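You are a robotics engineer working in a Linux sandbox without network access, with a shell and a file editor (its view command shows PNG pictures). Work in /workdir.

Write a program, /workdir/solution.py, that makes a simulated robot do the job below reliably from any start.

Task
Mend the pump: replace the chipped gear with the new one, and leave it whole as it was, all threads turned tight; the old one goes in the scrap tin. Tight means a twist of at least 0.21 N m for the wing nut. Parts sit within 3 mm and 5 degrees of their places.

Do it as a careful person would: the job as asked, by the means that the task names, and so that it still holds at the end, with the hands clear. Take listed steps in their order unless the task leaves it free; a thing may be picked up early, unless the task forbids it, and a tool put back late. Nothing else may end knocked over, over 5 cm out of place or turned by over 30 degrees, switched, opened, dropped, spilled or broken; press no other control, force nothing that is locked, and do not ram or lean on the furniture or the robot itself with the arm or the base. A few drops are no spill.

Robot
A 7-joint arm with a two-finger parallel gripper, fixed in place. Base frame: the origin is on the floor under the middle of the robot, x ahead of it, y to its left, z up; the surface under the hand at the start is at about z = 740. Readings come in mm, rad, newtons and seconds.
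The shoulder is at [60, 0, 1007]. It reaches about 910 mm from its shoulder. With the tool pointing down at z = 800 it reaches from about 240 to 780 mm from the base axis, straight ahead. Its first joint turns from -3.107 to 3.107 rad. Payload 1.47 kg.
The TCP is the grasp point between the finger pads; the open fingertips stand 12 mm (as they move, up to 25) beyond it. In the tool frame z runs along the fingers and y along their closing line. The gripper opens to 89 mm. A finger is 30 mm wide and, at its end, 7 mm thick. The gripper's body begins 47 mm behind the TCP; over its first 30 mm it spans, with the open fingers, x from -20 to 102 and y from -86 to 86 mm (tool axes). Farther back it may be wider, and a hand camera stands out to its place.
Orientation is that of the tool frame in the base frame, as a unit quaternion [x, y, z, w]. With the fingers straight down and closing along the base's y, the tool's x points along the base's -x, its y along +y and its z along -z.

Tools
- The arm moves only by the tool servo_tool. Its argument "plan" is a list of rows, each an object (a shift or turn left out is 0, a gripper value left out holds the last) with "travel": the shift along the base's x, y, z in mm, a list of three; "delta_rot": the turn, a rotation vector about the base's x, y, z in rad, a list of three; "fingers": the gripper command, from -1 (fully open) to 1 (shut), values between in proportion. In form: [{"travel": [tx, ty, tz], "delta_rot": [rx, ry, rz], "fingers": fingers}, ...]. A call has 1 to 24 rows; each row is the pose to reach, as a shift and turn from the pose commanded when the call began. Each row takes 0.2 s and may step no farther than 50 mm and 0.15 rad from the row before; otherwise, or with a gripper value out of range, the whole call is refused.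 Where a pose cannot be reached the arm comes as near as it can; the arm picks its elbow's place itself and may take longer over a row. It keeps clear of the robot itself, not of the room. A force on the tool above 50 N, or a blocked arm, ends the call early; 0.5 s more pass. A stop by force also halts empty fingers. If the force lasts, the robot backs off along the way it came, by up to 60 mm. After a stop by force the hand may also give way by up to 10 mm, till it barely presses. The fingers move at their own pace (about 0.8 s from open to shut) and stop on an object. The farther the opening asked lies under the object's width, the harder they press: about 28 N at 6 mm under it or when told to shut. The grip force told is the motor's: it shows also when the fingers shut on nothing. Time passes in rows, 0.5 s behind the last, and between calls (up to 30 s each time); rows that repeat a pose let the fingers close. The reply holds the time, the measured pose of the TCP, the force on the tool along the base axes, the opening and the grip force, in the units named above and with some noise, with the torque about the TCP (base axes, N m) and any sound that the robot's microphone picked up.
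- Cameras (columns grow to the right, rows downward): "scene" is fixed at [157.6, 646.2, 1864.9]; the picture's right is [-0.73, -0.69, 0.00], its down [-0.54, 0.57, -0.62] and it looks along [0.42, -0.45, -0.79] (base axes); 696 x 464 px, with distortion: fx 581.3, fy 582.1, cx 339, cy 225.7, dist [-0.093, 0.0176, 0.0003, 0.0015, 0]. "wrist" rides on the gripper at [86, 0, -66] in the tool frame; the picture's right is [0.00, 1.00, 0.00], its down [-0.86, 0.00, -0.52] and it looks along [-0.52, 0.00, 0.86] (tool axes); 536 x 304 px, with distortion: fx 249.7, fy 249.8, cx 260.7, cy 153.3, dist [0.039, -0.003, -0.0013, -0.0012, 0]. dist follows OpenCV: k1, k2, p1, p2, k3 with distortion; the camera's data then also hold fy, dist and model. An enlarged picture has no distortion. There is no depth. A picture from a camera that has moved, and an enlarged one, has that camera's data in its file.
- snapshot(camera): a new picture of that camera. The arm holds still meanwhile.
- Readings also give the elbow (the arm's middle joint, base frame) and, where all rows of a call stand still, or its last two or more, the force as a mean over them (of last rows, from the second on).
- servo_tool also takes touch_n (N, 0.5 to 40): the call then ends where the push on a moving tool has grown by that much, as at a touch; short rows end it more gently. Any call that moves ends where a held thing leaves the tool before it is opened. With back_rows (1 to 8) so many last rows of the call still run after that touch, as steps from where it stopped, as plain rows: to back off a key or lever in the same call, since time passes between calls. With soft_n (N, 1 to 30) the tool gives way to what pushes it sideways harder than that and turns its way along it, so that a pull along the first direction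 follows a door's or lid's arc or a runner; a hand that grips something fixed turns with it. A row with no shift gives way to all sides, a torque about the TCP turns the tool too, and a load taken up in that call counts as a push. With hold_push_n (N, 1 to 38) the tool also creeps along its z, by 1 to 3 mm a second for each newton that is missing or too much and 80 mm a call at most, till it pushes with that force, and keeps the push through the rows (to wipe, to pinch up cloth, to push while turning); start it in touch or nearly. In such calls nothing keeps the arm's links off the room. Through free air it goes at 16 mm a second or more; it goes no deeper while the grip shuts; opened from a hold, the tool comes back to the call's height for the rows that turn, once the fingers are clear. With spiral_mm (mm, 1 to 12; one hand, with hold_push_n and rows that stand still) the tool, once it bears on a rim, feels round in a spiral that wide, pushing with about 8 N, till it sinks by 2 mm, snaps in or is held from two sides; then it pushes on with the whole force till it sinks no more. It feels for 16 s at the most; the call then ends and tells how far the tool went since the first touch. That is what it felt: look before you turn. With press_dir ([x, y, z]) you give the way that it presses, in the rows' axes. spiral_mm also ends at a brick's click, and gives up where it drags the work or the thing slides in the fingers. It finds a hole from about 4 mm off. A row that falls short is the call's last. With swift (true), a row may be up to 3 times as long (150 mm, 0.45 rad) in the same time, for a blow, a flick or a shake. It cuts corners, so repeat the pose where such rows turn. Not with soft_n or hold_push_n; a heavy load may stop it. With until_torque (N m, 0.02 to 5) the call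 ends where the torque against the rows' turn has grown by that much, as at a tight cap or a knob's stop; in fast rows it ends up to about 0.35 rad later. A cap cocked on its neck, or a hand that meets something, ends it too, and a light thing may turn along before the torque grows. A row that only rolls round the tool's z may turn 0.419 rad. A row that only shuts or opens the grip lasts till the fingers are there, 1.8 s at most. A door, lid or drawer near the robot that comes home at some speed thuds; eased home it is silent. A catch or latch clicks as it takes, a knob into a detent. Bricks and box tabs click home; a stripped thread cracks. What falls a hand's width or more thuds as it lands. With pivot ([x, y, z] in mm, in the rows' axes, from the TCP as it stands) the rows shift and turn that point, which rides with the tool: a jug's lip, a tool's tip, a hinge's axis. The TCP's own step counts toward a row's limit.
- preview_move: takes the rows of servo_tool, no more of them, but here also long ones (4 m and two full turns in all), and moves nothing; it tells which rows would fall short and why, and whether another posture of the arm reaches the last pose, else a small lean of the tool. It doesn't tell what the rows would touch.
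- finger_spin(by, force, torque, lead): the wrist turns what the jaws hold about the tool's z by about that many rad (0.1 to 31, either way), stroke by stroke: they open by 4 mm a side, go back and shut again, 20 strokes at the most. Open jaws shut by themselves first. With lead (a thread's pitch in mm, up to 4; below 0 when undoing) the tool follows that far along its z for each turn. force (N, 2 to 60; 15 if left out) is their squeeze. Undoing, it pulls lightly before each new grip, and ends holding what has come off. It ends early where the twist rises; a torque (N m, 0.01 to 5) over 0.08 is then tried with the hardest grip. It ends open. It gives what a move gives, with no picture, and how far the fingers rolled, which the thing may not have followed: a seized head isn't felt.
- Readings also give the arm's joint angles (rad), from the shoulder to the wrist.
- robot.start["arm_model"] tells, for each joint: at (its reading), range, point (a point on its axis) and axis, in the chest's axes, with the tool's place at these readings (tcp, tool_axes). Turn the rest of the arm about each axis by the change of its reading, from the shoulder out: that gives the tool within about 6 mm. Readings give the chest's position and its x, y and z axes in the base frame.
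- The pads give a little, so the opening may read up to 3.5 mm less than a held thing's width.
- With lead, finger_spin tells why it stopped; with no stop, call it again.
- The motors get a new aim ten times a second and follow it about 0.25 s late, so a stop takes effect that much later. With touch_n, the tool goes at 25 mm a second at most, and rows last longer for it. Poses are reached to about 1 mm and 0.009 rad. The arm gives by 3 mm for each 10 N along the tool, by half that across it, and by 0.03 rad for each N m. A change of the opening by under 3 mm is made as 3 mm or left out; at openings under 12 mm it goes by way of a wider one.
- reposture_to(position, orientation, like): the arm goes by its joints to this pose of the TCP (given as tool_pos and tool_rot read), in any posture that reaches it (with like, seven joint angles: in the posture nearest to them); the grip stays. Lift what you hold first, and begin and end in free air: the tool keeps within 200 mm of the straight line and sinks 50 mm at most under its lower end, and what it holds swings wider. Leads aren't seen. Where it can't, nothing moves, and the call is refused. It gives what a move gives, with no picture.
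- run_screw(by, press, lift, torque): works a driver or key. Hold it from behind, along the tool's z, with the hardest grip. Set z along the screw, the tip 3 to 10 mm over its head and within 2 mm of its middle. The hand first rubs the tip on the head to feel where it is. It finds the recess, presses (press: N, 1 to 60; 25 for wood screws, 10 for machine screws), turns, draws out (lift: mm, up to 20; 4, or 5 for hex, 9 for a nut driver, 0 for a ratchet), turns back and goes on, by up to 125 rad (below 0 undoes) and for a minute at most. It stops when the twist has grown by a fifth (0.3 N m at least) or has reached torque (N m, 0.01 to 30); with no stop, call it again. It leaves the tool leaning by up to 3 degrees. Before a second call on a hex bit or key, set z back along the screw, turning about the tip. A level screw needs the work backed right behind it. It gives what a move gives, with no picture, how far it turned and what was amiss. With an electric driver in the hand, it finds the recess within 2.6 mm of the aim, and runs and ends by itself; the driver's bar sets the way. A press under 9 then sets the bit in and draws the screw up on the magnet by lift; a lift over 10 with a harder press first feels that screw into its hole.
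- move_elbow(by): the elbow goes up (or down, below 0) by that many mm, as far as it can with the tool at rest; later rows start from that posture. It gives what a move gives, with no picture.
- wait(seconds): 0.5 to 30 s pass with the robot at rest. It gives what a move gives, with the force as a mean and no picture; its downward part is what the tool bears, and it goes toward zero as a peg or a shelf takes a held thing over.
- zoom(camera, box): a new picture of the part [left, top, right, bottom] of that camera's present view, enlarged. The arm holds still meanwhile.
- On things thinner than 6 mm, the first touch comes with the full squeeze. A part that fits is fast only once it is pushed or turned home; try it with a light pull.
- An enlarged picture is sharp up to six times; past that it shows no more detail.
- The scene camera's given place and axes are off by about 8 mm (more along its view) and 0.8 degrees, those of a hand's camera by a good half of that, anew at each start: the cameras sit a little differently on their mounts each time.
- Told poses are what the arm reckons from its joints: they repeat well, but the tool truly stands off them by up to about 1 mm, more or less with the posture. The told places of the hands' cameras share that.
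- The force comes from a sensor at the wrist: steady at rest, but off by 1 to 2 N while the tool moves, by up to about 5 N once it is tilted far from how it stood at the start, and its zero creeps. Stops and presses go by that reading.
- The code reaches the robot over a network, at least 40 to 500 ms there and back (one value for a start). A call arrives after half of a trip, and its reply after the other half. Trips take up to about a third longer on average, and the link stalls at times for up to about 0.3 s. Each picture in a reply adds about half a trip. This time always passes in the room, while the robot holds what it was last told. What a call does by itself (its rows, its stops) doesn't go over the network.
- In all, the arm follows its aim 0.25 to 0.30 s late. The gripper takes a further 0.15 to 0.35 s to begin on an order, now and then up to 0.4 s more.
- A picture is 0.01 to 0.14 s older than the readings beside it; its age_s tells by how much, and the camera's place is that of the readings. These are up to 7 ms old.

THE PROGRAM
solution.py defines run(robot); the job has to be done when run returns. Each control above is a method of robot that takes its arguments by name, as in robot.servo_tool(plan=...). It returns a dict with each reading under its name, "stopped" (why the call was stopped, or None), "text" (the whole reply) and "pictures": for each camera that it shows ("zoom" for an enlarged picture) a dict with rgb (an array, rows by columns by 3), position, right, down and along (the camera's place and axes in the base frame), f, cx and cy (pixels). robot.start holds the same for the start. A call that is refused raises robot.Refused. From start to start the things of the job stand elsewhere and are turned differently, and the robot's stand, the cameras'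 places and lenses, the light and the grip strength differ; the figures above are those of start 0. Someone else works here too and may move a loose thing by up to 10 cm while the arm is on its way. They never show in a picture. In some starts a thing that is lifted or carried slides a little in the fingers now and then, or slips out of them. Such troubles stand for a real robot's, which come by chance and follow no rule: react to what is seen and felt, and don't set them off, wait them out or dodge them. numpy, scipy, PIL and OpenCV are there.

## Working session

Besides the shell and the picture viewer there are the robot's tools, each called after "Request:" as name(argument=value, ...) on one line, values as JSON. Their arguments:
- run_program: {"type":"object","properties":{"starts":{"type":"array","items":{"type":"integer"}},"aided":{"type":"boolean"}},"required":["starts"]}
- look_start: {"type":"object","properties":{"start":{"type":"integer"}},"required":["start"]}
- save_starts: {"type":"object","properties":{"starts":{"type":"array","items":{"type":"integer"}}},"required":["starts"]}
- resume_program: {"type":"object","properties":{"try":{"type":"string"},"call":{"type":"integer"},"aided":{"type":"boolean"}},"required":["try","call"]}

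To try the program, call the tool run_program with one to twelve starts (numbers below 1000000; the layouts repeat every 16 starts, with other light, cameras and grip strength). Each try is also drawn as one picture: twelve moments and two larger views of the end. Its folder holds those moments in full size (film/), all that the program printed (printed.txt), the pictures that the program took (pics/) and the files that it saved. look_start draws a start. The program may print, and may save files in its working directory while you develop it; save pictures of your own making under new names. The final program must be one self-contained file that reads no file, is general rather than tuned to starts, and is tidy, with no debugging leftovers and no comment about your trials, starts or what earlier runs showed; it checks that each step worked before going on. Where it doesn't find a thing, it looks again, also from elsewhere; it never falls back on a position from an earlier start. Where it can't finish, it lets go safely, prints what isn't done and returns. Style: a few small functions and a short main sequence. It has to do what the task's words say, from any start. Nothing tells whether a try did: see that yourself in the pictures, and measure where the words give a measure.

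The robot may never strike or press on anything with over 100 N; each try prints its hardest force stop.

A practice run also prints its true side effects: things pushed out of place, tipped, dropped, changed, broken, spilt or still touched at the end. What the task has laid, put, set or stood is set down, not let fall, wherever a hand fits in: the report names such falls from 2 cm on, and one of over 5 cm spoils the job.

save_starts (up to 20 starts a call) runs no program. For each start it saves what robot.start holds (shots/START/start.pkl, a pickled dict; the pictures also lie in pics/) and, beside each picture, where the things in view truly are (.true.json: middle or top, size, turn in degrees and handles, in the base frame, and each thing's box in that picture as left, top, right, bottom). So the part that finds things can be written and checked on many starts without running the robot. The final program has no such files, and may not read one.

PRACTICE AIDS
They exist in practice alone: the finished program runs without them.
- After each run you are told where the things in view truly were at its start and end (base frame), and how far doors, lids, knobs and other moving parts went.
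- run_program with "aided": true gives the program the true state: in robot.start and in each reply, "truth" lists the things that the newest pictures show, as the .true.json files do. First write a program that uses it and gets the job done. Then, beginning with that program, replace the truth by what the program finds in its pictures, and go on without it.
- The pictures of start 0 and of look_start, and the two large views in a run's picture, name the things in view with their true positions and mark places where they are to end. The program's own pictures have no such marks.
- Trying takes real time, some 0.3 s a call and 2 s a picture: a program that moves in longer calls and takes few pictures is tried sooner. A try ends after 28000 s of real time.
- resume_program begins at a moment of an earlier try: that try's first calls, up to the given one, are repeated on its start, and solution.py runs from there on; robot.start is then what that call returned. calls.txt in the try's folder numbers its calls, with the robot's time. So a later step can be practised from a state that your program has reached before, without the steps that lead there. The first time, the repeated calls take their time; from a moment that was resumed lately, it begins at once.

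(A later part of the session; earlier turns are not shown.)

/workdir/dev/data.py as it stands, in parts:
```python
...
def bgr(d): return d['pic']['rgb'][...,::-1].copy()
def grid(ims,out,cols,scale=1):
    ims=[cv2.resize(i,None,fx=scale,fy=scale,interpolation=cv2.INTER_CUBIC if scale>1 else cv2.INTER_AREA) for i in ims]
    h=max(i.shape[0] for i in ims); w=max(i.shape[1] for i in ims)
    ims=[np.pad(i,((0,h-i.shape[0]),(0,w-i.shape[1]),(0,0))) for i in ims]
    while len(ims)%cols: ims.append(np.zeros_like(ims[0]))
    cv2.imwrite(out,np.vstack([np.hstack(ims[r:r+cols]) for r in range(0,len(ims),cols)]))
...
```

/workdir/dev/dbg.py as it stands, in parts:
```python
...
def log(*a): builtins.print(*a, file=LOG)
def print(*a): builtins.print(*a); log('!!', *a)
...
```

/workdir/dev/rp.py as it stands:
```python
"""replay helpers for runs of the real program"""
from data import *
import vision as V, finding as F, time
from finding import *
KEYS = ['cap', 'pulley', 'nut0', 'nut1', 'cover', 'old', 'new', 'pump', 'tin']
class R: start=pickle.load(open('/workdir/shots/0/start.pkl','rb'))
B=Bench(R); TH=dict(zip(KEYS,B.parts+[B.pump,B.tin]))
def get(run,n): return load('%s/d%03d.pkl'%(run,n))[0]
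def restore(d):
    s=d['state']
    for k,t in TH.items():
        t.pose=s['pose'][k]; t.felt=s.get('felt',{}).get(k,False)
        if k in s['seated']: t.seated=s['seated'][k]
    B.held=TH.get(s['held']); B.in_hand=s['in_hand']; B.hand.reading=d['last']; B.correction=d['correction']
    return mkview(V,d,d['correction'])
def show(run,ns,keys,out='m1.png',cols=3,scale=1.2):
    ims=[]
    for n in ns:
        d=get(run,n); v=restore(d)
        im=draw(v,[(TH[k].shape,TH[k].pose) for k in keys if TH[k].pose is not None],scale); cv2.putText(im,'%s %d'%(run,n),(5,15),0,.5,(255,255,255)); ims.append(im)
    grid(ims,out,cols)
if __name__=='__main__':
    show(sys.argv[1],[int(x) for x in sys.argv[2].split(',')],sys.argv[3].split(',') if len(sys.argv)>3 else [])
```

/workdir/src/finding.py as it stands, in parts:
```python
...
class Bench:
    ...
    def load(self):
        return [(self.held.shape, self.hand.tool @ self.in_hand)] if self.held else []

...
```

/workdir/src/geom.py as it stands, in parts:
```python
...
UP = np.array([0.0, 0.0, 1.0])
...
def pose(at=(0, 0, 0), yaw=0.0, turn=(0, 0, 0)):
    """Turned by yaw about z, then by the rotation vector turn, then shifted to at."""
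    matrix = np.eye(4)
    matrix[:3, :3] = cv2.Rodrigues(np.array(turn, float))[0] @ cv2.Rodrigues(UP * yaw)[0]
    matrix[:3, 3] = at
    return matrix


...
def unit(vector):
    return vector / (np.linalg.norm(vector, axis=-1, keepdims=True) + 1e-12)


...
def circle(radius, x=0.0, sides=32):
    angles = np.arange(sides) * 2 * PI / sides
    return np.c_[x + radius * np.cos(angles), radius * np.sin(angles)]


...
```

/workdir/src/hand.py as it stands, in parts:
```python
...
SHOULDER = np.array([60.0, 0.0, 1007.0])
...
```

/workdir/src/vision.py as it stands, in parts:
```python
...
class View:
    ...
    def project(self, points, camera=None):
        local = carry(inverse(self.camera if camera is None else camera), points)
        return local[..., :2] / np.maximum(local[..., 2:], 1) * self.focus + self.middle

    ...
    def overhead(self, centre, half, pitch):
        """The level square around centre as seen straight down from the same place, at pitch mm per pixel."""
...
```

View /workdir/dev/m1.png

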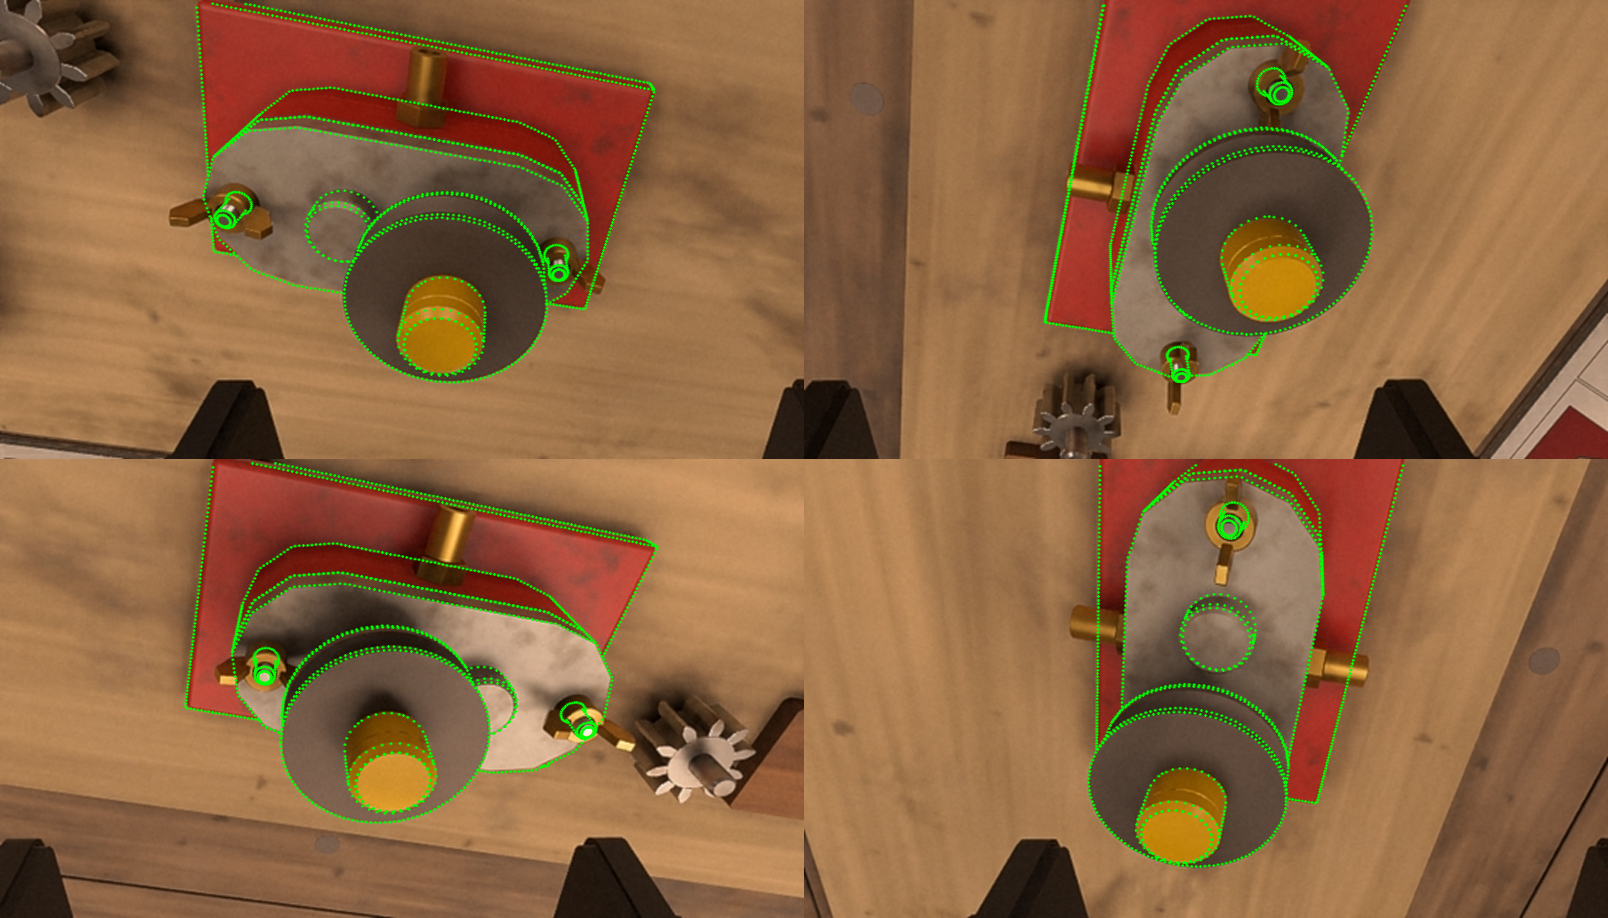

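```bash
cd /workdir; sed -n '/take_off shaft cap/,$p' runs/016_start6/log.txt | cut -c1-330 | head -50; grep -h -i "left the tool" runs/014*/printed.txt runs/014*/log.txt 2>/dev/null | cut -c1-300 | head; ls runs/014_start49
```

```text
===== take_off shaft cap
#33 move_elbow {'by': 150} 51.4; p: [615.7, 73.8, 1007.5]; F: [-0.1, 0.0, 0.0]; T: [-0.01, -0.02, -0.01]; gap: 89.0; gf: 0.1; out of reach, approached as far as the arm can: row 1 yaw -12 lean 0 j1 0.2
#34   54.2; p: [685.2, 229.8, 956.4]; F: [0.2, 0.0, -0.1]; T: [0.01, 0.02, -0.01]; gap: 89.0; gf: 0.1 yaw -90 lean 0 j1 0.4
#35 zoom d014
    REFINE1f 0.61 pump at [684.6 230.5 783.8] yaw 89.8 tilt 0.0 | err [-0.4  0.5 -0.2] yaw -90.0 tilt 0
    PUMP pump at [684.6 230.5 783.8] yaw 89.8 tilt 0.0 | err [-0.4  0.5 -0.2] yaw -90.0 tilt 0 [ 0.9  7.1 -7.4]
#36   55.8; p: [684.8, 229.8, 955.6]; F: [0.2, -0.1, 0.0]; T: [0.01, 0.03, -0.01]; gap: 38.1; gf: 0.1 yaw -90 lean 0 j1 0.4
#37   56.9; p: [685.2, 248.5, 1000.6]; F: [0.4, 0.2, -0.4]; T: [-0.03, 0.06, 0.0]; gap: 38.1; gf: 0.0 yaw -90 lean 0 j1 0.4
#38 zoom d015
    REFINE1f 0.88 shaft cap at [684.8 248.  850.8] yaw 89.8 tilt 0.0 | err [-0.2  0.  -0.2] yaw -90.0 tilt 0
#39   58.5; p: [684.2, 247.8, 904.5]; F: [0.2, -0.3, -1.0]; T: [0.02, 0.03, 0.0]; gap: 38.1; gf: 0.0 yaw -90 lean 0 j1 0.5
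#40 zoom d016
    REFINE2f 0.61 shaft cap at [684.8 248.  850.8] yaw 89.8 tilt 0.0 | err [-0.2  0.  -0.2] yaw -90.0 tilt 0
#41   59.6; p: [684.8, 248.1, 894.4]; F: [0.0, -0.1, 0.2]; T: [0.0, 0.0, 0.0]; gap: 38.1; gf: 0.1 yaw -90 lean 0 j1 0.5
#42  {'touch_n': 5} 61.4; p: [685.2, 248.0, 870.1]; F: [0.1, 0.1, 0.1]; T: [-0.01, 0.01, 0.0]; gap: 38.1; gf: 0.1 yaw -90 lean 0 j1 0.5
#43   62.6; p: [685.2, 247.9, 870.2]; F: [0.3, 0.1, 0.4]; T: [-0.01, 0.06, 0.0]; gap: 21.8; gf: 27.6 yaw -90 lean 0 j1 0.5
#44   63.8; p: [684.8, 247.4, 888.2]; F: [0.1, -0.2, -0.6]; T: [0.02, 0.01, -0.01]; gap: 21.8; gf: 28.3; heard: pop yaw -90 lean 0 j1 0.5
#45   64.8; p: [684.9, 248.3, 912.6]; F: [0.3, 0.0, 0.2]; T: [-0.02, 0.04, 0.0]; gap: 21.8; gf: 27.7 yaw -90 lean 0 j1 0.5
#46 zoom d017
    INHAND [-0.2 -0.1 27.8] pitch -1.7 shaft cap at [684.8 247.9 892.8] yaw 90.1 tilt 1.7 | err [-0.2 -0.1 -0.2] yaw -90.0 tilt 0
    SPOT [515. 241. 748.] 0.0s
#47   66.8; p: [516.1, 242.4, 859.6]; F: [0.0, -0.1, 0.4]; T: [0.01, 0.0, -0.01]; gap: 0.0; gf: 23.0; heard: thud; stopped in row 6: the held thing left the tool; the commanded pose is now the measured one yaw -90 lean 1 j1 0.7
!! Setback: the shaft cap slipped out of the fingers.
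#48   68.6; p: [516.0, 242.6, 900.1]; F: [-0.1, -0.2, -0.2]; T: [0.02, -0.02, 0.0]; gap: 16.0; gf: 0.1 yaw -90 lean 1 j1 0.7
#49 move_elbow {'by': 150} 69.6; p: [516.1, 242.7, 899.7]; F: [0.0, -0.2, 0.0]; T: [0.02, 0.0, 0.0]; gap: 16.0; gf: 0.1; out of reach, approached as far as the arm can: row 1 yaw -90 lean 1 j1 0.7
#50   71.3; p: [684.9, 231.2, 952.8]; F: [0.2, 0.0, -0.2]; T: [0.01, 0.02, 0.0]; gap: 16.0; gf: 0.0 yaw -90 lean 0 j1 0.5
#51 zoom d018
    REFINE1f 0.61 pump at [684.4 230.  783.8] yaw 89.7 tilt 0.0 | err [-0.6  0.  -0.2] yaw -90.0 tilt 0
    PUMP pump at [684.4 230.  783.8] yaw 89.7 tilt 0.0 | err [-0.6  0.  -0.2] yaw -90.0 tilt 0 [ 0.9  7.1 -7.4]
#52   73.0; p: [684.8, 230.9, 952.3]; F: [0.1, 0.0, -0.1]; T: [-0.01, 0.01, 0.0]; gap: 38.1; gf: 0.1 yaw -90 lean 0 j1 0.5
#53   75.0; p: [515.6, 241.8, 909.6]; F: [0.1, -0.1, -0.3]; T: [0.0, 0.03, -0.01]; gap: 38.1; gf: 0.1 yaw -144 lean 0 j1 0.8
#54 zoom d019
    REFINE1f 0.03 shaft cap at [517.7 242.5 759.8] yaw 0.0 tilt 0.0 | err [  9.7 -42.5   8.8] yaw 27.0 tilt 90
    RECOG False shaft cap [516. 242. 752.] [(0.29, 95), (0.28, 84), (0.19, 173), (0.17, 89)] 0.6s 
#55   77.5; p: [515.8, 242.0, 909.6]; F: [0.2, -0.4, 0.0]; T: [0.05, 0.03, 0.0]; gap: 89.0; gf: 0.1 yaw -144 lean 0 j1 0.8
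#56   82.1; p: [447.2, 229.8, 1008.2]; F: [0.0, -0.6, -0.5]; T: [0.08, 0.02, 0.0]; gap: 89.0; gf: 0.1 yaw 11 lean 0 j1 0.7
#57 zoom d020
#58 zoom d021
    RECOG True shaft cap [497. 284. 748.] [(0.63, 89), (0.57, 91), (0.23, 177), (0.19, 7)] 0.3s shaft cap at [507.7 284.6 750.2] yaw 25.6 tilt 89.7 | err [-0.3 -0.4 -0.8] yaw 27.0 tilt 90
#59   87.3; p: [507.5, 284.6, 900.7]; F: [0.6, -0.3, -0.4]; T: [0.02, 0.1, 0.0]; gap: 89.0; gf: 0.0 yaw -144 lean 0 j1 0.9
#60 zoom d022
    REFINE1 0.69 shaft cap at [507.3 284.2 748.9] yaw 27.3 tilt 87.3 | err [-0.7 -0.8 -2.1] yaw 27.0 tilt 90
!! Setback: the hand can't get there with the shaft cap.
#61   88.8; p: [507.0, 284.1, 939.8]; F: [-0.2, -0.5, -0.4]; T: [0.05, -0.02, -0.01]; gap: 89.0; gf: 0.1 yaw -144 lean 0 j1 0.9
#62 move_elbow {'by': 150} 89.7; p: [507.6, 284.4, 940.5]; F: [0.1, -0.2, -0.1]; T: [0.02, 0.01, 0.0]; gap: 89.0; gf: 0.0; out of reach, approached as far as the arm can: row 1 yaw -144 lean 0 j1 0.9
#63   91.8; p: [684.5, 230.9, 953.0]; F: [-0.7, -0.3, 0.0]; T: [0.04, -0.11, 0.0]; gap: 89.0; gf: 0.0 yaw -90 lean 0 j1 0.5
#64 zoom d023
    REFINE1f 0.60 pump at [684.9 230.1 783.8] yaw 89.7 tilt 0.0 | err [-0.1  0.1 -0.2] yaw -90.0 tilt 0
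    PUMP pump at [684.9 230.1 783.8] yaw 89.7 tilt 0.0 | err [-0.1  0.1 -0.2] yaw -90.0 tilt 0 [ 0.9  7.1 -7.4]
#65   93.7; p: [684.4, 229.8, 952.6]; F: [0.3, 0.0, 0.2]; T: [0.0, 0.05, 0.0]; gap: 37.8; gf: 0.1 yaw -90 lean 0 j1 0.5
#33   56.3; p: [414.9, 319.8, 894.7]; F: [0.5, -0.1, -0.5]; T: [0.02, 0.07, 0.0]; gap: 1.9; gf: 2.3; heard: thud; stopped in row 5: the held thing left the tool; the commanded pose is now the measured one yaw -89.9
TROUBLE belt pulley stopped in row 5: the held thing left the tool; the commanded pose is now the measured one
#69   101.1; p: [465.4, 299.8, 794.3]; F: [-0.4, 0.4, -0.3]; T: [-0.07, -0.05, 0.01]; gap: 45.5; gf: 0.1; stopped in row 4: the held thing left the tool; the commanded pose is now the measured one yaw -90.0
TROUBLE belt pulley stopped in row 4: the held thing left the tool; the commanded pose is now the measured one
#33   53.0; p: [414.8, 219.9, 894.6]; F: [-0.1, 0.1, 0.3]; T: [-0.01, -0.02, 0.0]; gap: 36.3; gf: 2.1; heard: thud; stopped in row 5: the held thing left the tool; the commanded pose is now the measured one yaw -89.8
TROUBLE belt pulley stopped in row 5: the held thing left the tool; the commanded pose is now the measured one
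calls.txt
d01_over.pkl
d02_cal.pkl
d03_cal.pkl
d04_cal.pkl
d05_cal.pkl
d06_held.pkl
d07_held.pkl
d08_wide.pkl
d09_held.pkl
d10_held.pkl
d11_dropped.pkl
d12_held.pkl
d13_held.pkl
d14_wide.pkl
film
film.png
log.txt
pics
printed.txt
solution.py
```

```bash
cd /workdir/dev; export PYTHONDONTWRITEBYTECODE=1; cat > t9.py <<'E'
from rp import *
import re
ims=[]
for run in ['016_start0','016_start1','016_start2','016_start6']:
    L=open('../runs/%s/log.txt'%run).read()
    n=int(re.findall(r'zoom d(\d+)',L.split('===== survey')[1])[0])
    d=get(run,n); v=restore(d)
    foot = B.pump.pose[:3, 3] - 4 * UP
    before = foot - np.r_[170 * unit((foot - SHOULDER)[:2]), 0]
    ch=v.overhead(before,300,2.0)
    im=cv2.remap(v.picture['rgb'][...,::-1].copy(),v.project(ch.plane).astype(np.float32),None,cv2.INTER_LINEAR); im[np.isnan(ch.tones[...,0])]=0
    for x,y in re.findall(r'SPOT \[ *(-?\d+)\. +(-?\d+)\.',L):
        p=ch.project(np.array([float(x),float(y),before[2]])); cv2.circle(im,(int(p[0]),int(p[1])),4,(0,255,0),1)
    tones,size=ch.tones,40
    disc = cv2.getStructuringElement(cv2.MORPH_ELLIPSE, (size, size))
    spread = sum(cv2.dilate(cv2.medianBlur(np.nan_to_num(sign * tones, nan=9), 5), disc) for sign in (1, -1)).max(2)
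    ims+=[bgr(d),im,cv2.cvtColor((spread.clip(0,1)*255).astype(np.uint8),cv2.COLOR_GRAY2BGR)]
grid(ims,'m1.png',3)
E
python t9.py
```

```text
(no output)
```

View /workdir/dev/m1.png

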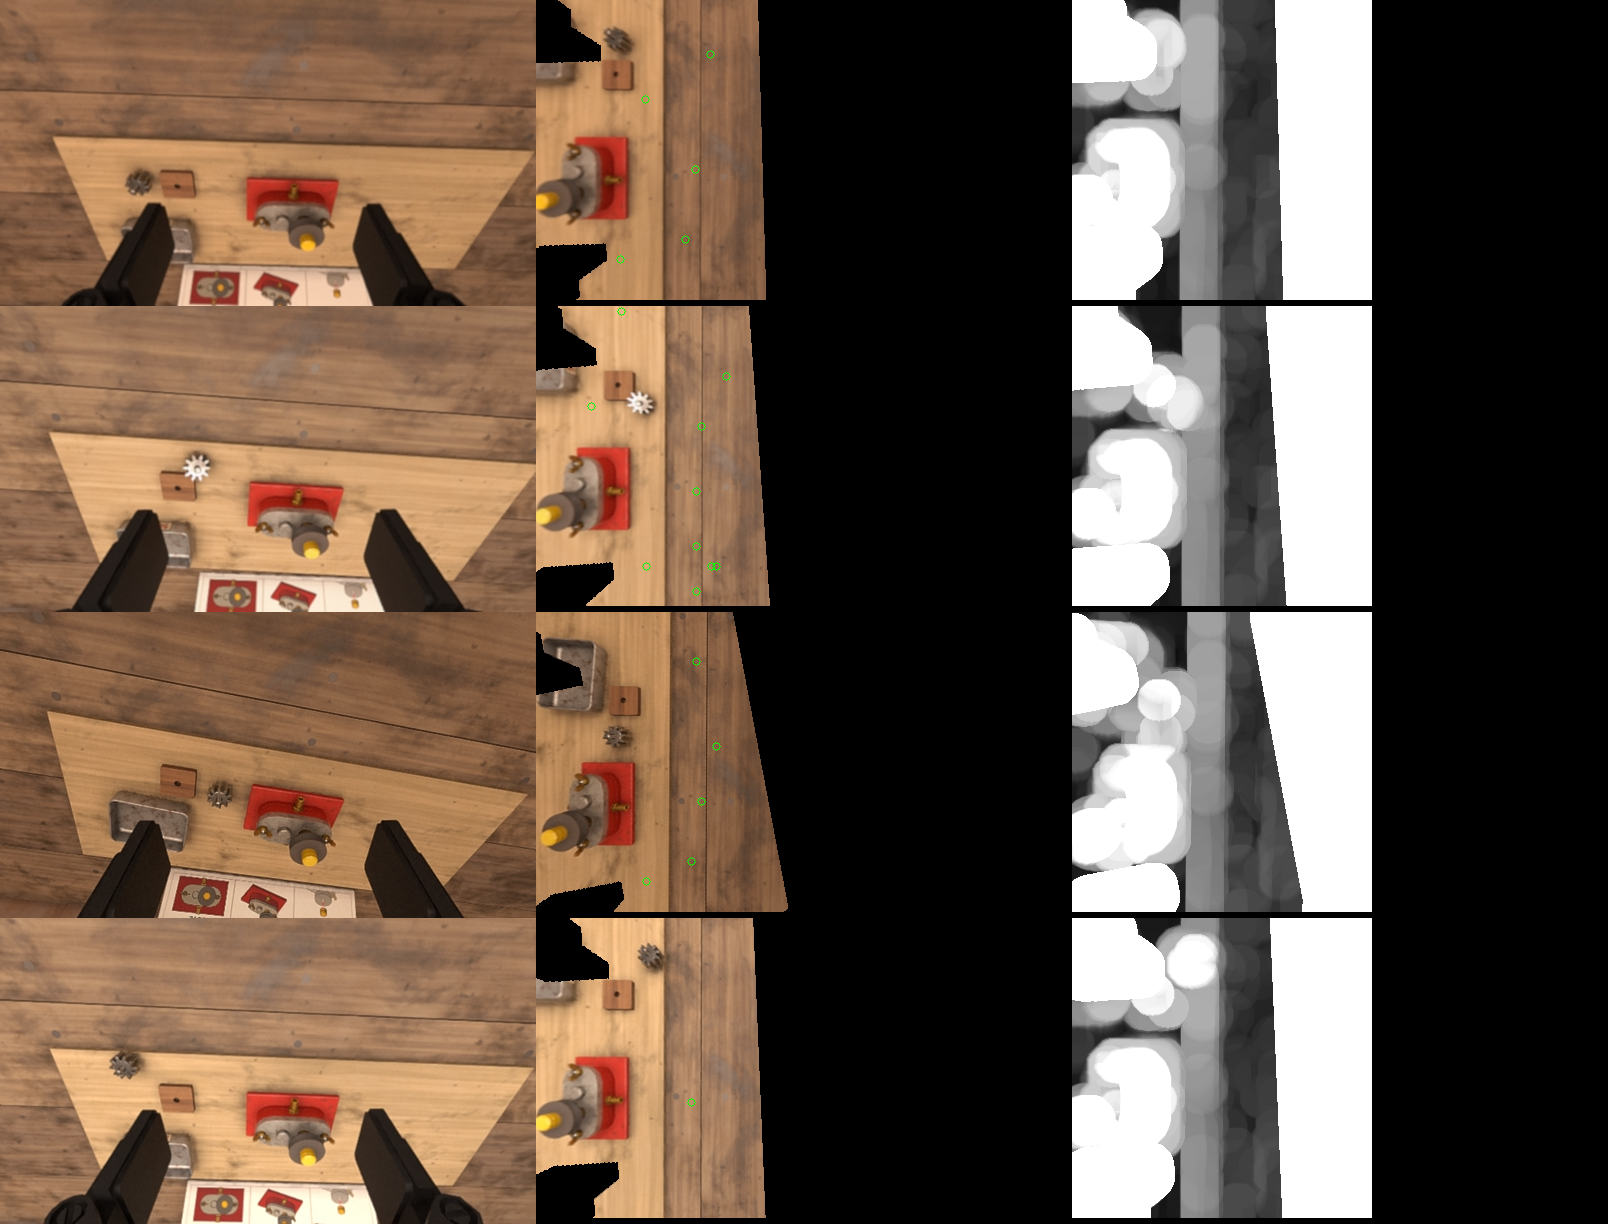

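```bash
cd /workdir; for r in 0 2; do sed -n '/put_on pulley/,$p' runs/016_start$r/log.txt | grep "touch_n\|hold_push\|heard\|=====" | cut -c1-230; done; sed -n '/put_on shaft cap/,$p' runs/016_start0/log.txt | tail -14 | cut -c1-200; sed -n '/take_off wing nut/,/take_off cover/p' runs/016_start0/log.txt | head -60 | cut -c1-200
```

```text
===== put_on pulley
#441  {'touch_n': 5} 797.3; p: [404.3, 165.1, 774.2]; F: [-0.5, -0.2, 0.3]; T: [0.01, -0.1, 0.0]; gap: 72.4; gf: 0.1 yaw -90 lean 0 j1 0.7
#450  {'touch_n': 4} 810.8; p: [584.8, 197.5, 848.2]; F: [-0.3, -0.5, -1.5]; T: [0.03, -0.07, 0.0]; gap: 56.0; gf: 27.7; stopped in row 17: touch; online yaw -90 lean 0 j1 0.7
===== put_on shaft cap
#460  {'touch_n': 5} 823.8; p: [554.1, 346.2, 779.4]; F: [-0.2, -0.2, -0.2]; T: [0.01, -0.05, 0.0]; gap: 37.7; gf: 0.1 yaw -90 lean 0 j1 0.8
#469  {'touch_n': 4} 834.4; p: [584.7, 199.7, 877.5]; F: [-0.1, -0.5, 0.5]; T: [0.0, -0.08, 0.0]; gap: 21.6; gf: 27.7; stopped in row 5: touch; online yaw -90 lean 2 j1 0.7
#470  {'touch_n': 10} 836.6; p: [585.4, 199.3, 870.3]; F: [-1.2, -0.7, -0.9]; T: [0.06, -0.12, 0.0]; gap: 21.6; gf: 27.6; heard: snap; stopped in row 7: touch; online yaw -90 lean 1 j1 0.7
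#471  {'touch_n': 15} 838.6; p: [585.2, 199.3, 870.3]; F: [-1.5, -0.8, 0.2]; T: [0.07, -0.14, 0.01]; gap: 21.6; gf: 27.6; stopped in row 6: touch; online yaw -90 lean 1 j1 0.7
#472  {'touch_n': 20} 840.7; p: [585.3, 199.3, 870.2]; F: [-1.3, -1.0, 0.4]; T: [0.15, -0.12, 0.0]; gap: 21.6; gf: 27.7; stopped in row 7: touch; online yaw -90 lean 1 j1 0.7
#475  {'touch_n': 12} 844.4; p: [585.2, 199.4, 870.2]; F: [-0.7, -1.3, 0.0]; T: [0.09, -0.08, 0.0]; gap: 21.6; gf: 27.7; stopped in row 4: touch; online yaw -90 lean 1 j1 0.7
===== free_hand
===== put_on pulley
#599  {'touch_n': 5} 979.6; p: [406.4, 281.2, 775.1]; F: [0.2, 0.0, 0.4]; T: [-0.01, 0.04, 0.0]; gap: 72.0; gf: 0.0 yaw -145 lean 0 j1 -1.8
#608  {'touch_n': 4} 993.7; p: [585.7, 299.3, 849.2]; F: [0.1, -0.6, -1.7]; T: [-0.04, 0.05, 0.0]; gap: 55.6; gf: 27.6; stopped in row 17: touch; online yaw -143 lean 1 j1 -2.1
===== put_on shaft cap
#618  {'touch_n': 5} 1005.5; p: [516.9, 442.4, 781.0]; F: [0.5, 0.0, 0.1]; T: [0.0, 0.09, 0.0]; gap: 37.3; gf: 0.1 yaw -90 lean 0 j1 -2.0
#627  {'touch_n': 4} 1015.1; p: [585.6, 301.5, 879.0]; F: [0.3, -0.5, 0.4]; T: [-0.02, 0.09, 0.0]; gap: 22.0; gf: 27.6; stopped in row 5: touch; online yaw -92 lean 2 j1 -2.2
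#628  {'touch_n': 10} 1017.4; p: [585.6, 301.2, 871.8]; F: [0.2, -0.7, 1.0]; T: [0.05, 0.03, 0.01]; gap: 22.0; gf: 27.5; heard: snap; stopped in row 7: touch; online yaw -92 lean 2 j1 -2.2
#629  {'touch_n': 15} 1019.3; p: [585.9, 301.2, 871.8]; F: [0.1, -0.2, 0.7]; T: [0.01, 0.01, -0.01]; gap: 22.0; gf: 27.8; stopped in row 6: touch; online yaw -92 lean 2 j1 -2.1
#630  {'touch_n': 20} 1021.4; p: [586.0, 301.2, 871.8]; F: [-0.7, -0.3, 0.7]; T: [0.04, -0.02, -0.02]; gap: 22.0; gf: 27.9; stopped in row 7: touch; online yaw -92 lean 2 j1 -2.1
#633  {'touch_n': 12} 1025.0; p: [585.8, 301.3, 871.8]; F: [-0.4, -1.6, -0.6]; T: [0.01, 0.01, -0.01]; gap: 22.0; gf: 28.4; stopped in row 4: touch; online yaw -92 lean 2 j1 -2.1
===== free_hand
#470  {'touch_n': 10} 836.6; p: [585.4, 199.3, 870.3]; F: [-1.2, -0.7, -0.9]; T: [0.06, -0.12, 0.0]; gap: 21.6; gf: 27.6; heard: snap; stopped in row 7: touch; online yaw -90 lean 1 j1 0.7
#471  {'touch_n': 15} 838.6; p: [585.2, 199.3, 870.3]; F: [-1.5, -0.8, 0.2]; T: [0.07, -0.14, 0.01]; gap: 21.6; gf: 27.6; stopped in row 6: touch; online yaw -90 lean 1 j1 0.7
#472  {'touch_n': 20} 840.7; p: [585.3, 199.3, 870.2]; F: [-1.3, -1.0, 0.4]; T: [0.15, -0.12, 0.0]; gap: 21.6; gf: 27.7; stopped in row 7: touch; online yaw -90 lean 1 j1 0.7
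#473   841.8; p: [584.9, 199.4, 870.2]; F: [1.2, -2.1, -5.0]; T: [0.17, -0.24, 0.01]; gap: 21.6; gf: 28.1 yaw -90 lean 1 j1 0.7
#474   842.8; p: [585.1, 199.4, 870.2]; F: [-0.8, -2.0, -1.7]; T: [0.11, -0.14, -0.01]; gap: 21.6; gf: 28.3 yaw -90 lean 1 j1 0.7
#475  {'touch_n': 12} 844.4; p: [585.2, 199.4, 870.2]; F: [-0.7, -1.3, 0.0]; T: [0.09, -0.08, 0.0]; gap: 21.6; gf: 27.7; stopped in row 4: touch; online yaw -90 lean 1 j1 0.7
#476   846.4; p: [585.2, 201.0, 906.6]; F: [-0.3, -0.7, -0.1]; T: [0.09, -0.08, 0.0]; gap: 37.7; gf: 0.1 yaw -90 lean 1 j1 0.7
#477 zoom d111
    REFINE1f 0.69 shaft cap at [584.8 197.8 850. ] yaw 90.1 tilt 0.0 | err [-0.2 -0.2 -1. ] yaw -90.0 tilt 0
===== free_hand
#478 move_elbow {'by': 150} 847.8; p: [584.8, 200.8, 906.1]; F: [0.1, -0.4, -0.4]; T: [0.04, -0.02, 0.0]; gap: 37.7; gf: 0.1; out of reach, approached as far as the arm can: row 1 yaw -90 lean 1 j1 0.
#479   849.6; p: [584.4, 202.3, 945.8]; F: [-0.2, -0.1, -0.4]; T: [0.0, -0.07, 0.0]; gap: 53.6; gf: 0.1 yaw -90 lean 1 j1 0.7
#480   850.7; p: [584.9, 201.9, 1024.5]; F: [-0.1, -0.4, -0.8]; T: [0.03, -0.06, 0.0]; gap: 53.6; gf: 0.0 yaw -90 lean 1 j1 0.7
!! The pump is mended.
===== take_off wing nut
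#70 move_elbow {'by': 150} 96.2; p: [404.0, 165.2, 809.4]; F: [-0.7, 0.0, -0.3]; T: [0.0, -0.11, -0.01]; gap: 71.5; gf: 0.0; out of reach, approached as far as the arm can: row 1 yaw -90 lean 0 j1 0.7
#71   98.6; p: [585.0, 179.8, 951.3]; F: [-0.3, 0.4, 0.3]; T: [-0.05, -0.05, 0.0]; gap: 71.5; gf: 0.0 yaw -90 lean 0 j1 0.6
#72 zoom d023
    REFINE1f 0.55 pump at [584.3 180.2 783.3] yaw 89.8 tilt 0.0 | err [-0.7  0.2 -0.7] yaw -90.0 tilt 0
    PUMP pump at [584.3 180.2 783.3] yaw 89.8 tilt 0.0 | err [-0.7  0.2 -0.7] yaw -90.0 tilt 0 [  0.    0.7 -10.6]
#73   100.6; p: [584.8, 179.5, 951.4]; F: [-0.4, 0.3, 0.2]; T: [-0.05, -0.06, 0.0]; gap: 18.8; gf: 0.1 yaw -90 lean 0 j1 0.6
#74   101.7; p: [584.5, 233.0, 962.5]; F: [-0.5, 0.3, 0.2]; T: [-0.04, -0.07, -0.01]; gap: 18.8; gf: 0.1 yaw -90 lean 0 j1 0.6
#75 zoom d024
    REFINE1f 0.71 wing nut at [584.8 232.2 812.3] yaw 89.8 tilt 0.0 | err [-0.2  0.2 -0.7] yaw -90.0 tilt 0
#76   103.5; p: [584.3, 232.1, 873.2]; F: [-0.7, -0.2, 0.4]; T: [0.03, -0.1, 0.0]; gap: 18.8; gf: 0.2 yaw -90 lean 0 j1 0.6
#77 zoom d025
    REFINE2f 0.48 wing nut at [584.8 232.1 812.3] yaw 89.7 tilt 0.0 | err [-0.2  0.1 -0.7] yaw -90.0 tilt 0
#78   104.8; p: [584.9, 232.7, 863.4]; F: [-0.5, -0.4, -0.2]; T: [0.05, -0.08, 0.0]; gap: 18.8; gf: 0.1 yaw -90 lean 0 j1 0.6
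#79  {'touch_n': 5} 106.7; p: [585.2, 232.4, 839.2]; F: [-0.6, 0.4, 0.0]; T: [-0.05, -0.09, -0.01]; gap: 18.8; gf: 0.1 yaw -90 lean 0 j1 0.6
#80   108.2; p: [584.6, 232.5, 840.0]; F: [-1.9, -0.2, 2.4]; T: [0.02, 0.06, -0.02]; gap: 3.2; gf: 25.3 yaw -90 lean 0 j1 0.6
#81   109.3; p: [584.8, 232.5, 840.3]; F: [-1.0, -0.2, 1.7]; T: [0.0, -0.06, -0.04]; gap: 3.2; gf: 25.5 yaw -56 lean 0 j1 0.6
#82   113.8; p: [585.2, 232.2, 841.4]; F: [-0.5, 0.0, -0.1]; T: [0.0, -0.05, 0.01]; gap: 3.2; gf: 24.6 yaw 124 lean 0 j1 1.0
#83   116.1; p: [584.7, 233.1, 842.0]; F: [-2.8, 0.3, 2.0]; T: [0.01, -0.07, -0.03]; gap: 3.2; gf: 25.6 yaw -416 lean 0 j1 0.5
#84   120.6; p: [585.1, 232.3, 841.6]; F: [0.4, -0.4, 0.1]; T: [0.03, -0.07, -0.04]; gap: 3.2; gf: 25.6 yaw 124 lean 0 j1 1.0
#85   122.9; p: [584.4, 233.2, 842.3]; F: [-2.1, 0.0, 2.3]; T: [0.05, -0.05, -0.04]; gap: 3.2; gf: 24.9 yaw -416 lean 0 j1 0.5
#86   127.3; p: [584.8, 232.7, 841.3]; F: [-0.5, 1.5, 0.0]; T: [-0.04, -0.04, -0.02]; gap: 3.2; gf: 25.3 yaw 124 lean 0 j1 1.0
#87   129.7; p: [584.4, 233.0, 841.7]; F: [-2.6, 1.4, 0.1]; T: [0.02, -0.06, -0.03]; gap: 3.2; gf: 26.2 yaw -416 lean 0 j1 0.5
#88   134.2; p: [584.8, 232.4, 841.2]; F: [-0.4, 0.2, 0.1]; T: [0.04, -0.11, 0.0]; gap: 3.2; gf: 25.4 yaw 124 lean 0 j1 1.0
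#89   136.4; p: [584.5, 233.1, 842.0]; F: [-3.4, 0.6, 2.1]; T: [0.02, -0.08, -0.04]; gap: 3.2; gf: 25.8 yaw -416 lean 0 j1 0.5
#90   141.1; p: [585.0, 232.2, 842.0]; F: [-1.2, -0.8, -0.2]; T: [0.04, -0.04, 0.0]; gap: 3.2; gf: 25.2 yaw 123 lean 0 j1 1.0
#91   143.4; p: [584.2, 233.2, 842.5]; F: [-1.7, 0.5, 2.7]; T: [0.05, 0.01, -0.01]; gap: 3.2; gf: 25.4 yaw -416 lean 0 j1 0.5
#92   147.8; p: [585.2, 232.1, 841.4]; F: [-0.8, -0.4, 0.2]; T: [-0.04, 0.0, 0.01]; gap: 3.2; gf: 25.4 yaw 123 lean 0 j1 0.9
#93   150.1; p: [584.2, 233.2, 842.2]; F: [-2.0, 1.4, 0.1]; T: [0.01, -0.02, -0.02]; gap: 3.2; gf: 25.5 yaw -416 lean 0 j1 0.5
#94   154.4; p: [584.8, 232.2, 842.4]; F: [-1.1, 0.0, -0.3]; T: [-0.01, -0.06, -0.02]; gap: 3.2; gf: 25.8 yaw 124 lean 0 j1 0.9
#95   156.7; p: [584.2, 233.1, 843.1]; F: [-2.0, 0.8, 0.3]; T: [0.03, -0.02, -0.01]; gap: 3.2; gf: 25.7 yaw -416 lean 0 j1 0.4
#96   161.3; p: [584.6, 232.6, 843.1]; F: [-1.2, -0.4, 0.1]; T: [-0.02, -0.03, -0.03]; gap: 3.2; gf: 25.2 yaw -236 lean 0 j1 0.9
#97   163.6; p: [584.7, 232.9, 843.9]; F: [-2.6, 0.2, 2.1]; T: [0.01, 0.05, -0.02]; gap: 3.2; gf: 25.5 yaw -416 lean 0 j1 0.4
#98   164.7; p: [584.7, 232.9, 843.9]; F: [-1.1, 2.0, -4.1]; T: [0.11, -0.01, 0.0]; gap: 3.2; gf: 25.4 yaw -56 lean 0 j1 0.4
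#99   165.6; p: [584.7, 232.9, 843.9]; F: [-3.0, 1.5, 0.5]; T: [0.04, 0.03, 0.01]; gap: 3.2; gf: 25.7 yaw -56 lean 0 j1 0.4
#100   169.9; p: [584.9, 232.2, 843.7]; F: [-0.5, -0.2, 0.0]; T: [0.03, -0.08, 0.0]; gap: 3.2; gf: 25.5 yaw 124 lean 0 j1 0.9
#101   172.2; p: [584.4, 233.1, 844.4]; F: [-3.0, 0.8, 2.7]; T: [-0.04, -0.05, -0.05]; gap: 3.2; gf: 25.3 yaw -416 lean 0 j1 0.4
#102   173.3; p: [584.4, 233.1, 844.4]; F: [-1.0, 2.3, -3.3]; T: [0.05, -0.08, 0.01]; gap: 3.2; gf: 25.6 yaw -56 lean 0 j1 0.4
#103   174.2; p: [584.4, 233.1, 844.4]; F: [-3.6, 1.5, 1.4]; T: [-0.01, 0.0, 0.01]; gap: 3.2; gf: 25.4 yaw -56 lean 0 j1 0.4
#104   178.7; p: [584.8, 232.3, 844.6]; F: [-0.4, -0.3, 0.2]; T: [0.03, -0.03, -0.03]; gap: 3.2; gf: 25.2 yaw 123 lean 0 j1 0.9
#105   181.0; p: [584.9, 232.9, 845.2]; F: [-2.9, -0.4, 2.7]; T: [0.09, -0.08, -0.03]; gap: 3.2; gf: 25.7 yaw -416 lean 0 j1 0.4
#106   182.1; p: [584.9, 232.9, 845.2]; F: [-1.2, 1.9, -4.0]; T: [0.08, -0.11, 0.03]; gap: 3.2; gf: 25.4 yaw -56 lean 0 j1 0.4
#107   183.0; p: [584.9, 232.9, 845.2]; F: [-2.7, 0.2, 1.1]; T: [0.04, -0.03, 0.02]; gap: 3.2; gf: 25.4 yaw -56 lean 0 j1 0.4
#108   187.5; p: [584.9, 232.4, 844.1]; F: [-1.0, -0.8, 0.2]; T: [0.05, -0.01, 0.01]; gap: 3.2; gf: 25.0 yaw -236 lean 0 j1 0.9
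#109   189.8; p: [584.6, 233.1, 845.0]; F: [-2.0, 0.6, 0.3]; T: [0.03, 0.0, -0.02]; gap: 3.2; gf: 25.4 yaw -416 lean 0 j1 0.4
#110   190.9; p: [584.6, 233.0, 845.0]; F: [-0.2, 2.8, -4.6]; T: [0.05, -0.05, 0.01]; gap: 3.2; gf: 25.4 yaw -56 lean 0 j1 0.4
#111   191.8; p: [584.6, 233.1, 845.0]; F: [-2.9, 1.4, 0.2]; T: [0.07, 0.01, 0.0]; gap: 3.2; gf: 24.8 yaw -56 lean 0 j1 0.4
#112   196.1; p: [584.6, 232.7, 845.5]; F: [-1.2, -0.9, 0.4]; T: [0.06, 0.0, -0.02]; gap: 3.2; gf: 25.9 yaw 124 lean 0 j1 0.9
#113   198.4; p: [585.2, 232.9, 846.0]; F: [-0.6, -0.4, 2.8]; T: [0.01, -0.05, -0.01]; gap: 3.2; gf: 25.9 yaw -56 lean 0 j1 0.4
#114   199.5; p: [584.8, 233.0, 847.7]; F: [0.0, -0.1, 0.1]; T: [0.02, -0.01, -0.01]; gap: 3.2; gf: 25.8 yaw -56 lean 0 j1 0.4
#115   200.4; p: [585.1, 232.8, 846.0]; F: [-0.8, -0.9, 1.4]; T: [0.08, -0.04, 0.0]; gap: 3.2; gf: 25.3 yaw -56 lean 0 j1 0.4
#116   201.9; p: [584.6, 232.5, 864.7]; F: [-0.7, -0.6, -0.1]; T: [0.09, -0.1, -0.01]; gap: 3.2; gf: 25.3 yaw -56 lean 0 j1 0.4
#117   203.6; p: [585.2, 232.2, 889.5]; F: [-0.4, -0.2, -0.3]; T: [0.03, -0.07, 0.0]; gap: 3.2; gf: 25.3 yaw -56 lean 0 j1 0.4
#118 zoom d026
    INHAND [-0.4 -0.3 37.3] pitch -0.5 wing nut at [585.3 231.6 861.2] yaw 124.4 tilt 0.4 | err [ 0.3 -0.4 -0.8] yaw -57.0 tilt 0
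    SPOT [504.  25. 747.] 0.0s
#119   206.7; p: [504.2, 26.0, 824.4]; F: [-0.3, -0.2, 0.0]; T: [0.03, -0.04, 0.0]; gap: 3.2; gf: 25.9 yaw -90 lean 0 j1 0.2
#120   208.3; p: [504.2, 25.7, 800.6]; F: [-0.4, 0.0, -0.1]; T: [-0.01, -0.05, -0.01]; gap: 3.2; gf: 25.2 yaw -90 lean 0 j1 0.2
#121  {'touch_n': 3} 210.4; p: [504.6, 25.8, 788.1]; F: [-0.7, -0.1, 0.3]; T: [0.02, -0.06, 0.0]; gap: 3.2; gf: 25.5; stopped in row 7: touch; online yaw -90 lean 0 j1 0.2
#122   212.3; p: [503.9, 26.3, 824.3]; F: [-0.5, -0.5, 0.1]; T: [0.08, -0.07, -0.01]; gap: 18.8; gf: 0.1 yaw -90 lean 0 j1 0.2
```

```bash
cd /workdir; python - <<'E'
import pickle,json
s=pickle.load(open('shots/0/start.pkl','rb'))
print(s.keys())
m=s['arm_model']
print(type(m))
import pprint; pprint.pprint(m,width=200)
E
```

```text
dict_keys(['stopped', 'text', 'clock', 'tool_pos', 'tool_rot', 'ft_force', 'wrist_torque', 'finger_gap', 'finger_force', 'joint angles', 'elbow', 'chest position', 'chest axes', 'pictures', 'arm_model'])
<class 'dict'>
{'at': [1.42087, -0.81455, -1.02381, 2.17154, -0.67387, 1.49348, -2.50559],
 'axis': [[0.0, 0.0, 1.0], [-0.9888, 0.1493, 0.0], [-0.1086, -0.7193, 0.6862], [-0.4267, 0.6572, 0.6213], [0.802, 0.5924, -0.0758], [-0.5942, 0.8043, -0.0012], [0.0019, -0.0001, -1.0]],
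 'point': [[60.0, 0.0, 0.0], [60.0, 0.0, 0.0], [28.2, -210.7, 201.1], [75.3, -198.9, 220.9], [382.4, -32.1, 255.4], [382.4, -32.1, 255.4], [443.7, 13.0, 158.5]],
 'range': [[-3.05433, 3.05433], [-2.02458, 2.05949], [-3.05433, 3.05433], [-0.05236, 3.15905], [-3.05433, 3.05433], [-1.65806, 3.10669], [-3.05433, 3.05433]],
 'slides': [False, False, False, False, False, False, False],
 'tcp': [444.0, 13.0, 8.7],
 'tool_axes': [[-1.0, -0.0003, -0.0019], [-0.0003, 1.0, -0.0001], [0.0019, -0.0001, -1.0]]}
```

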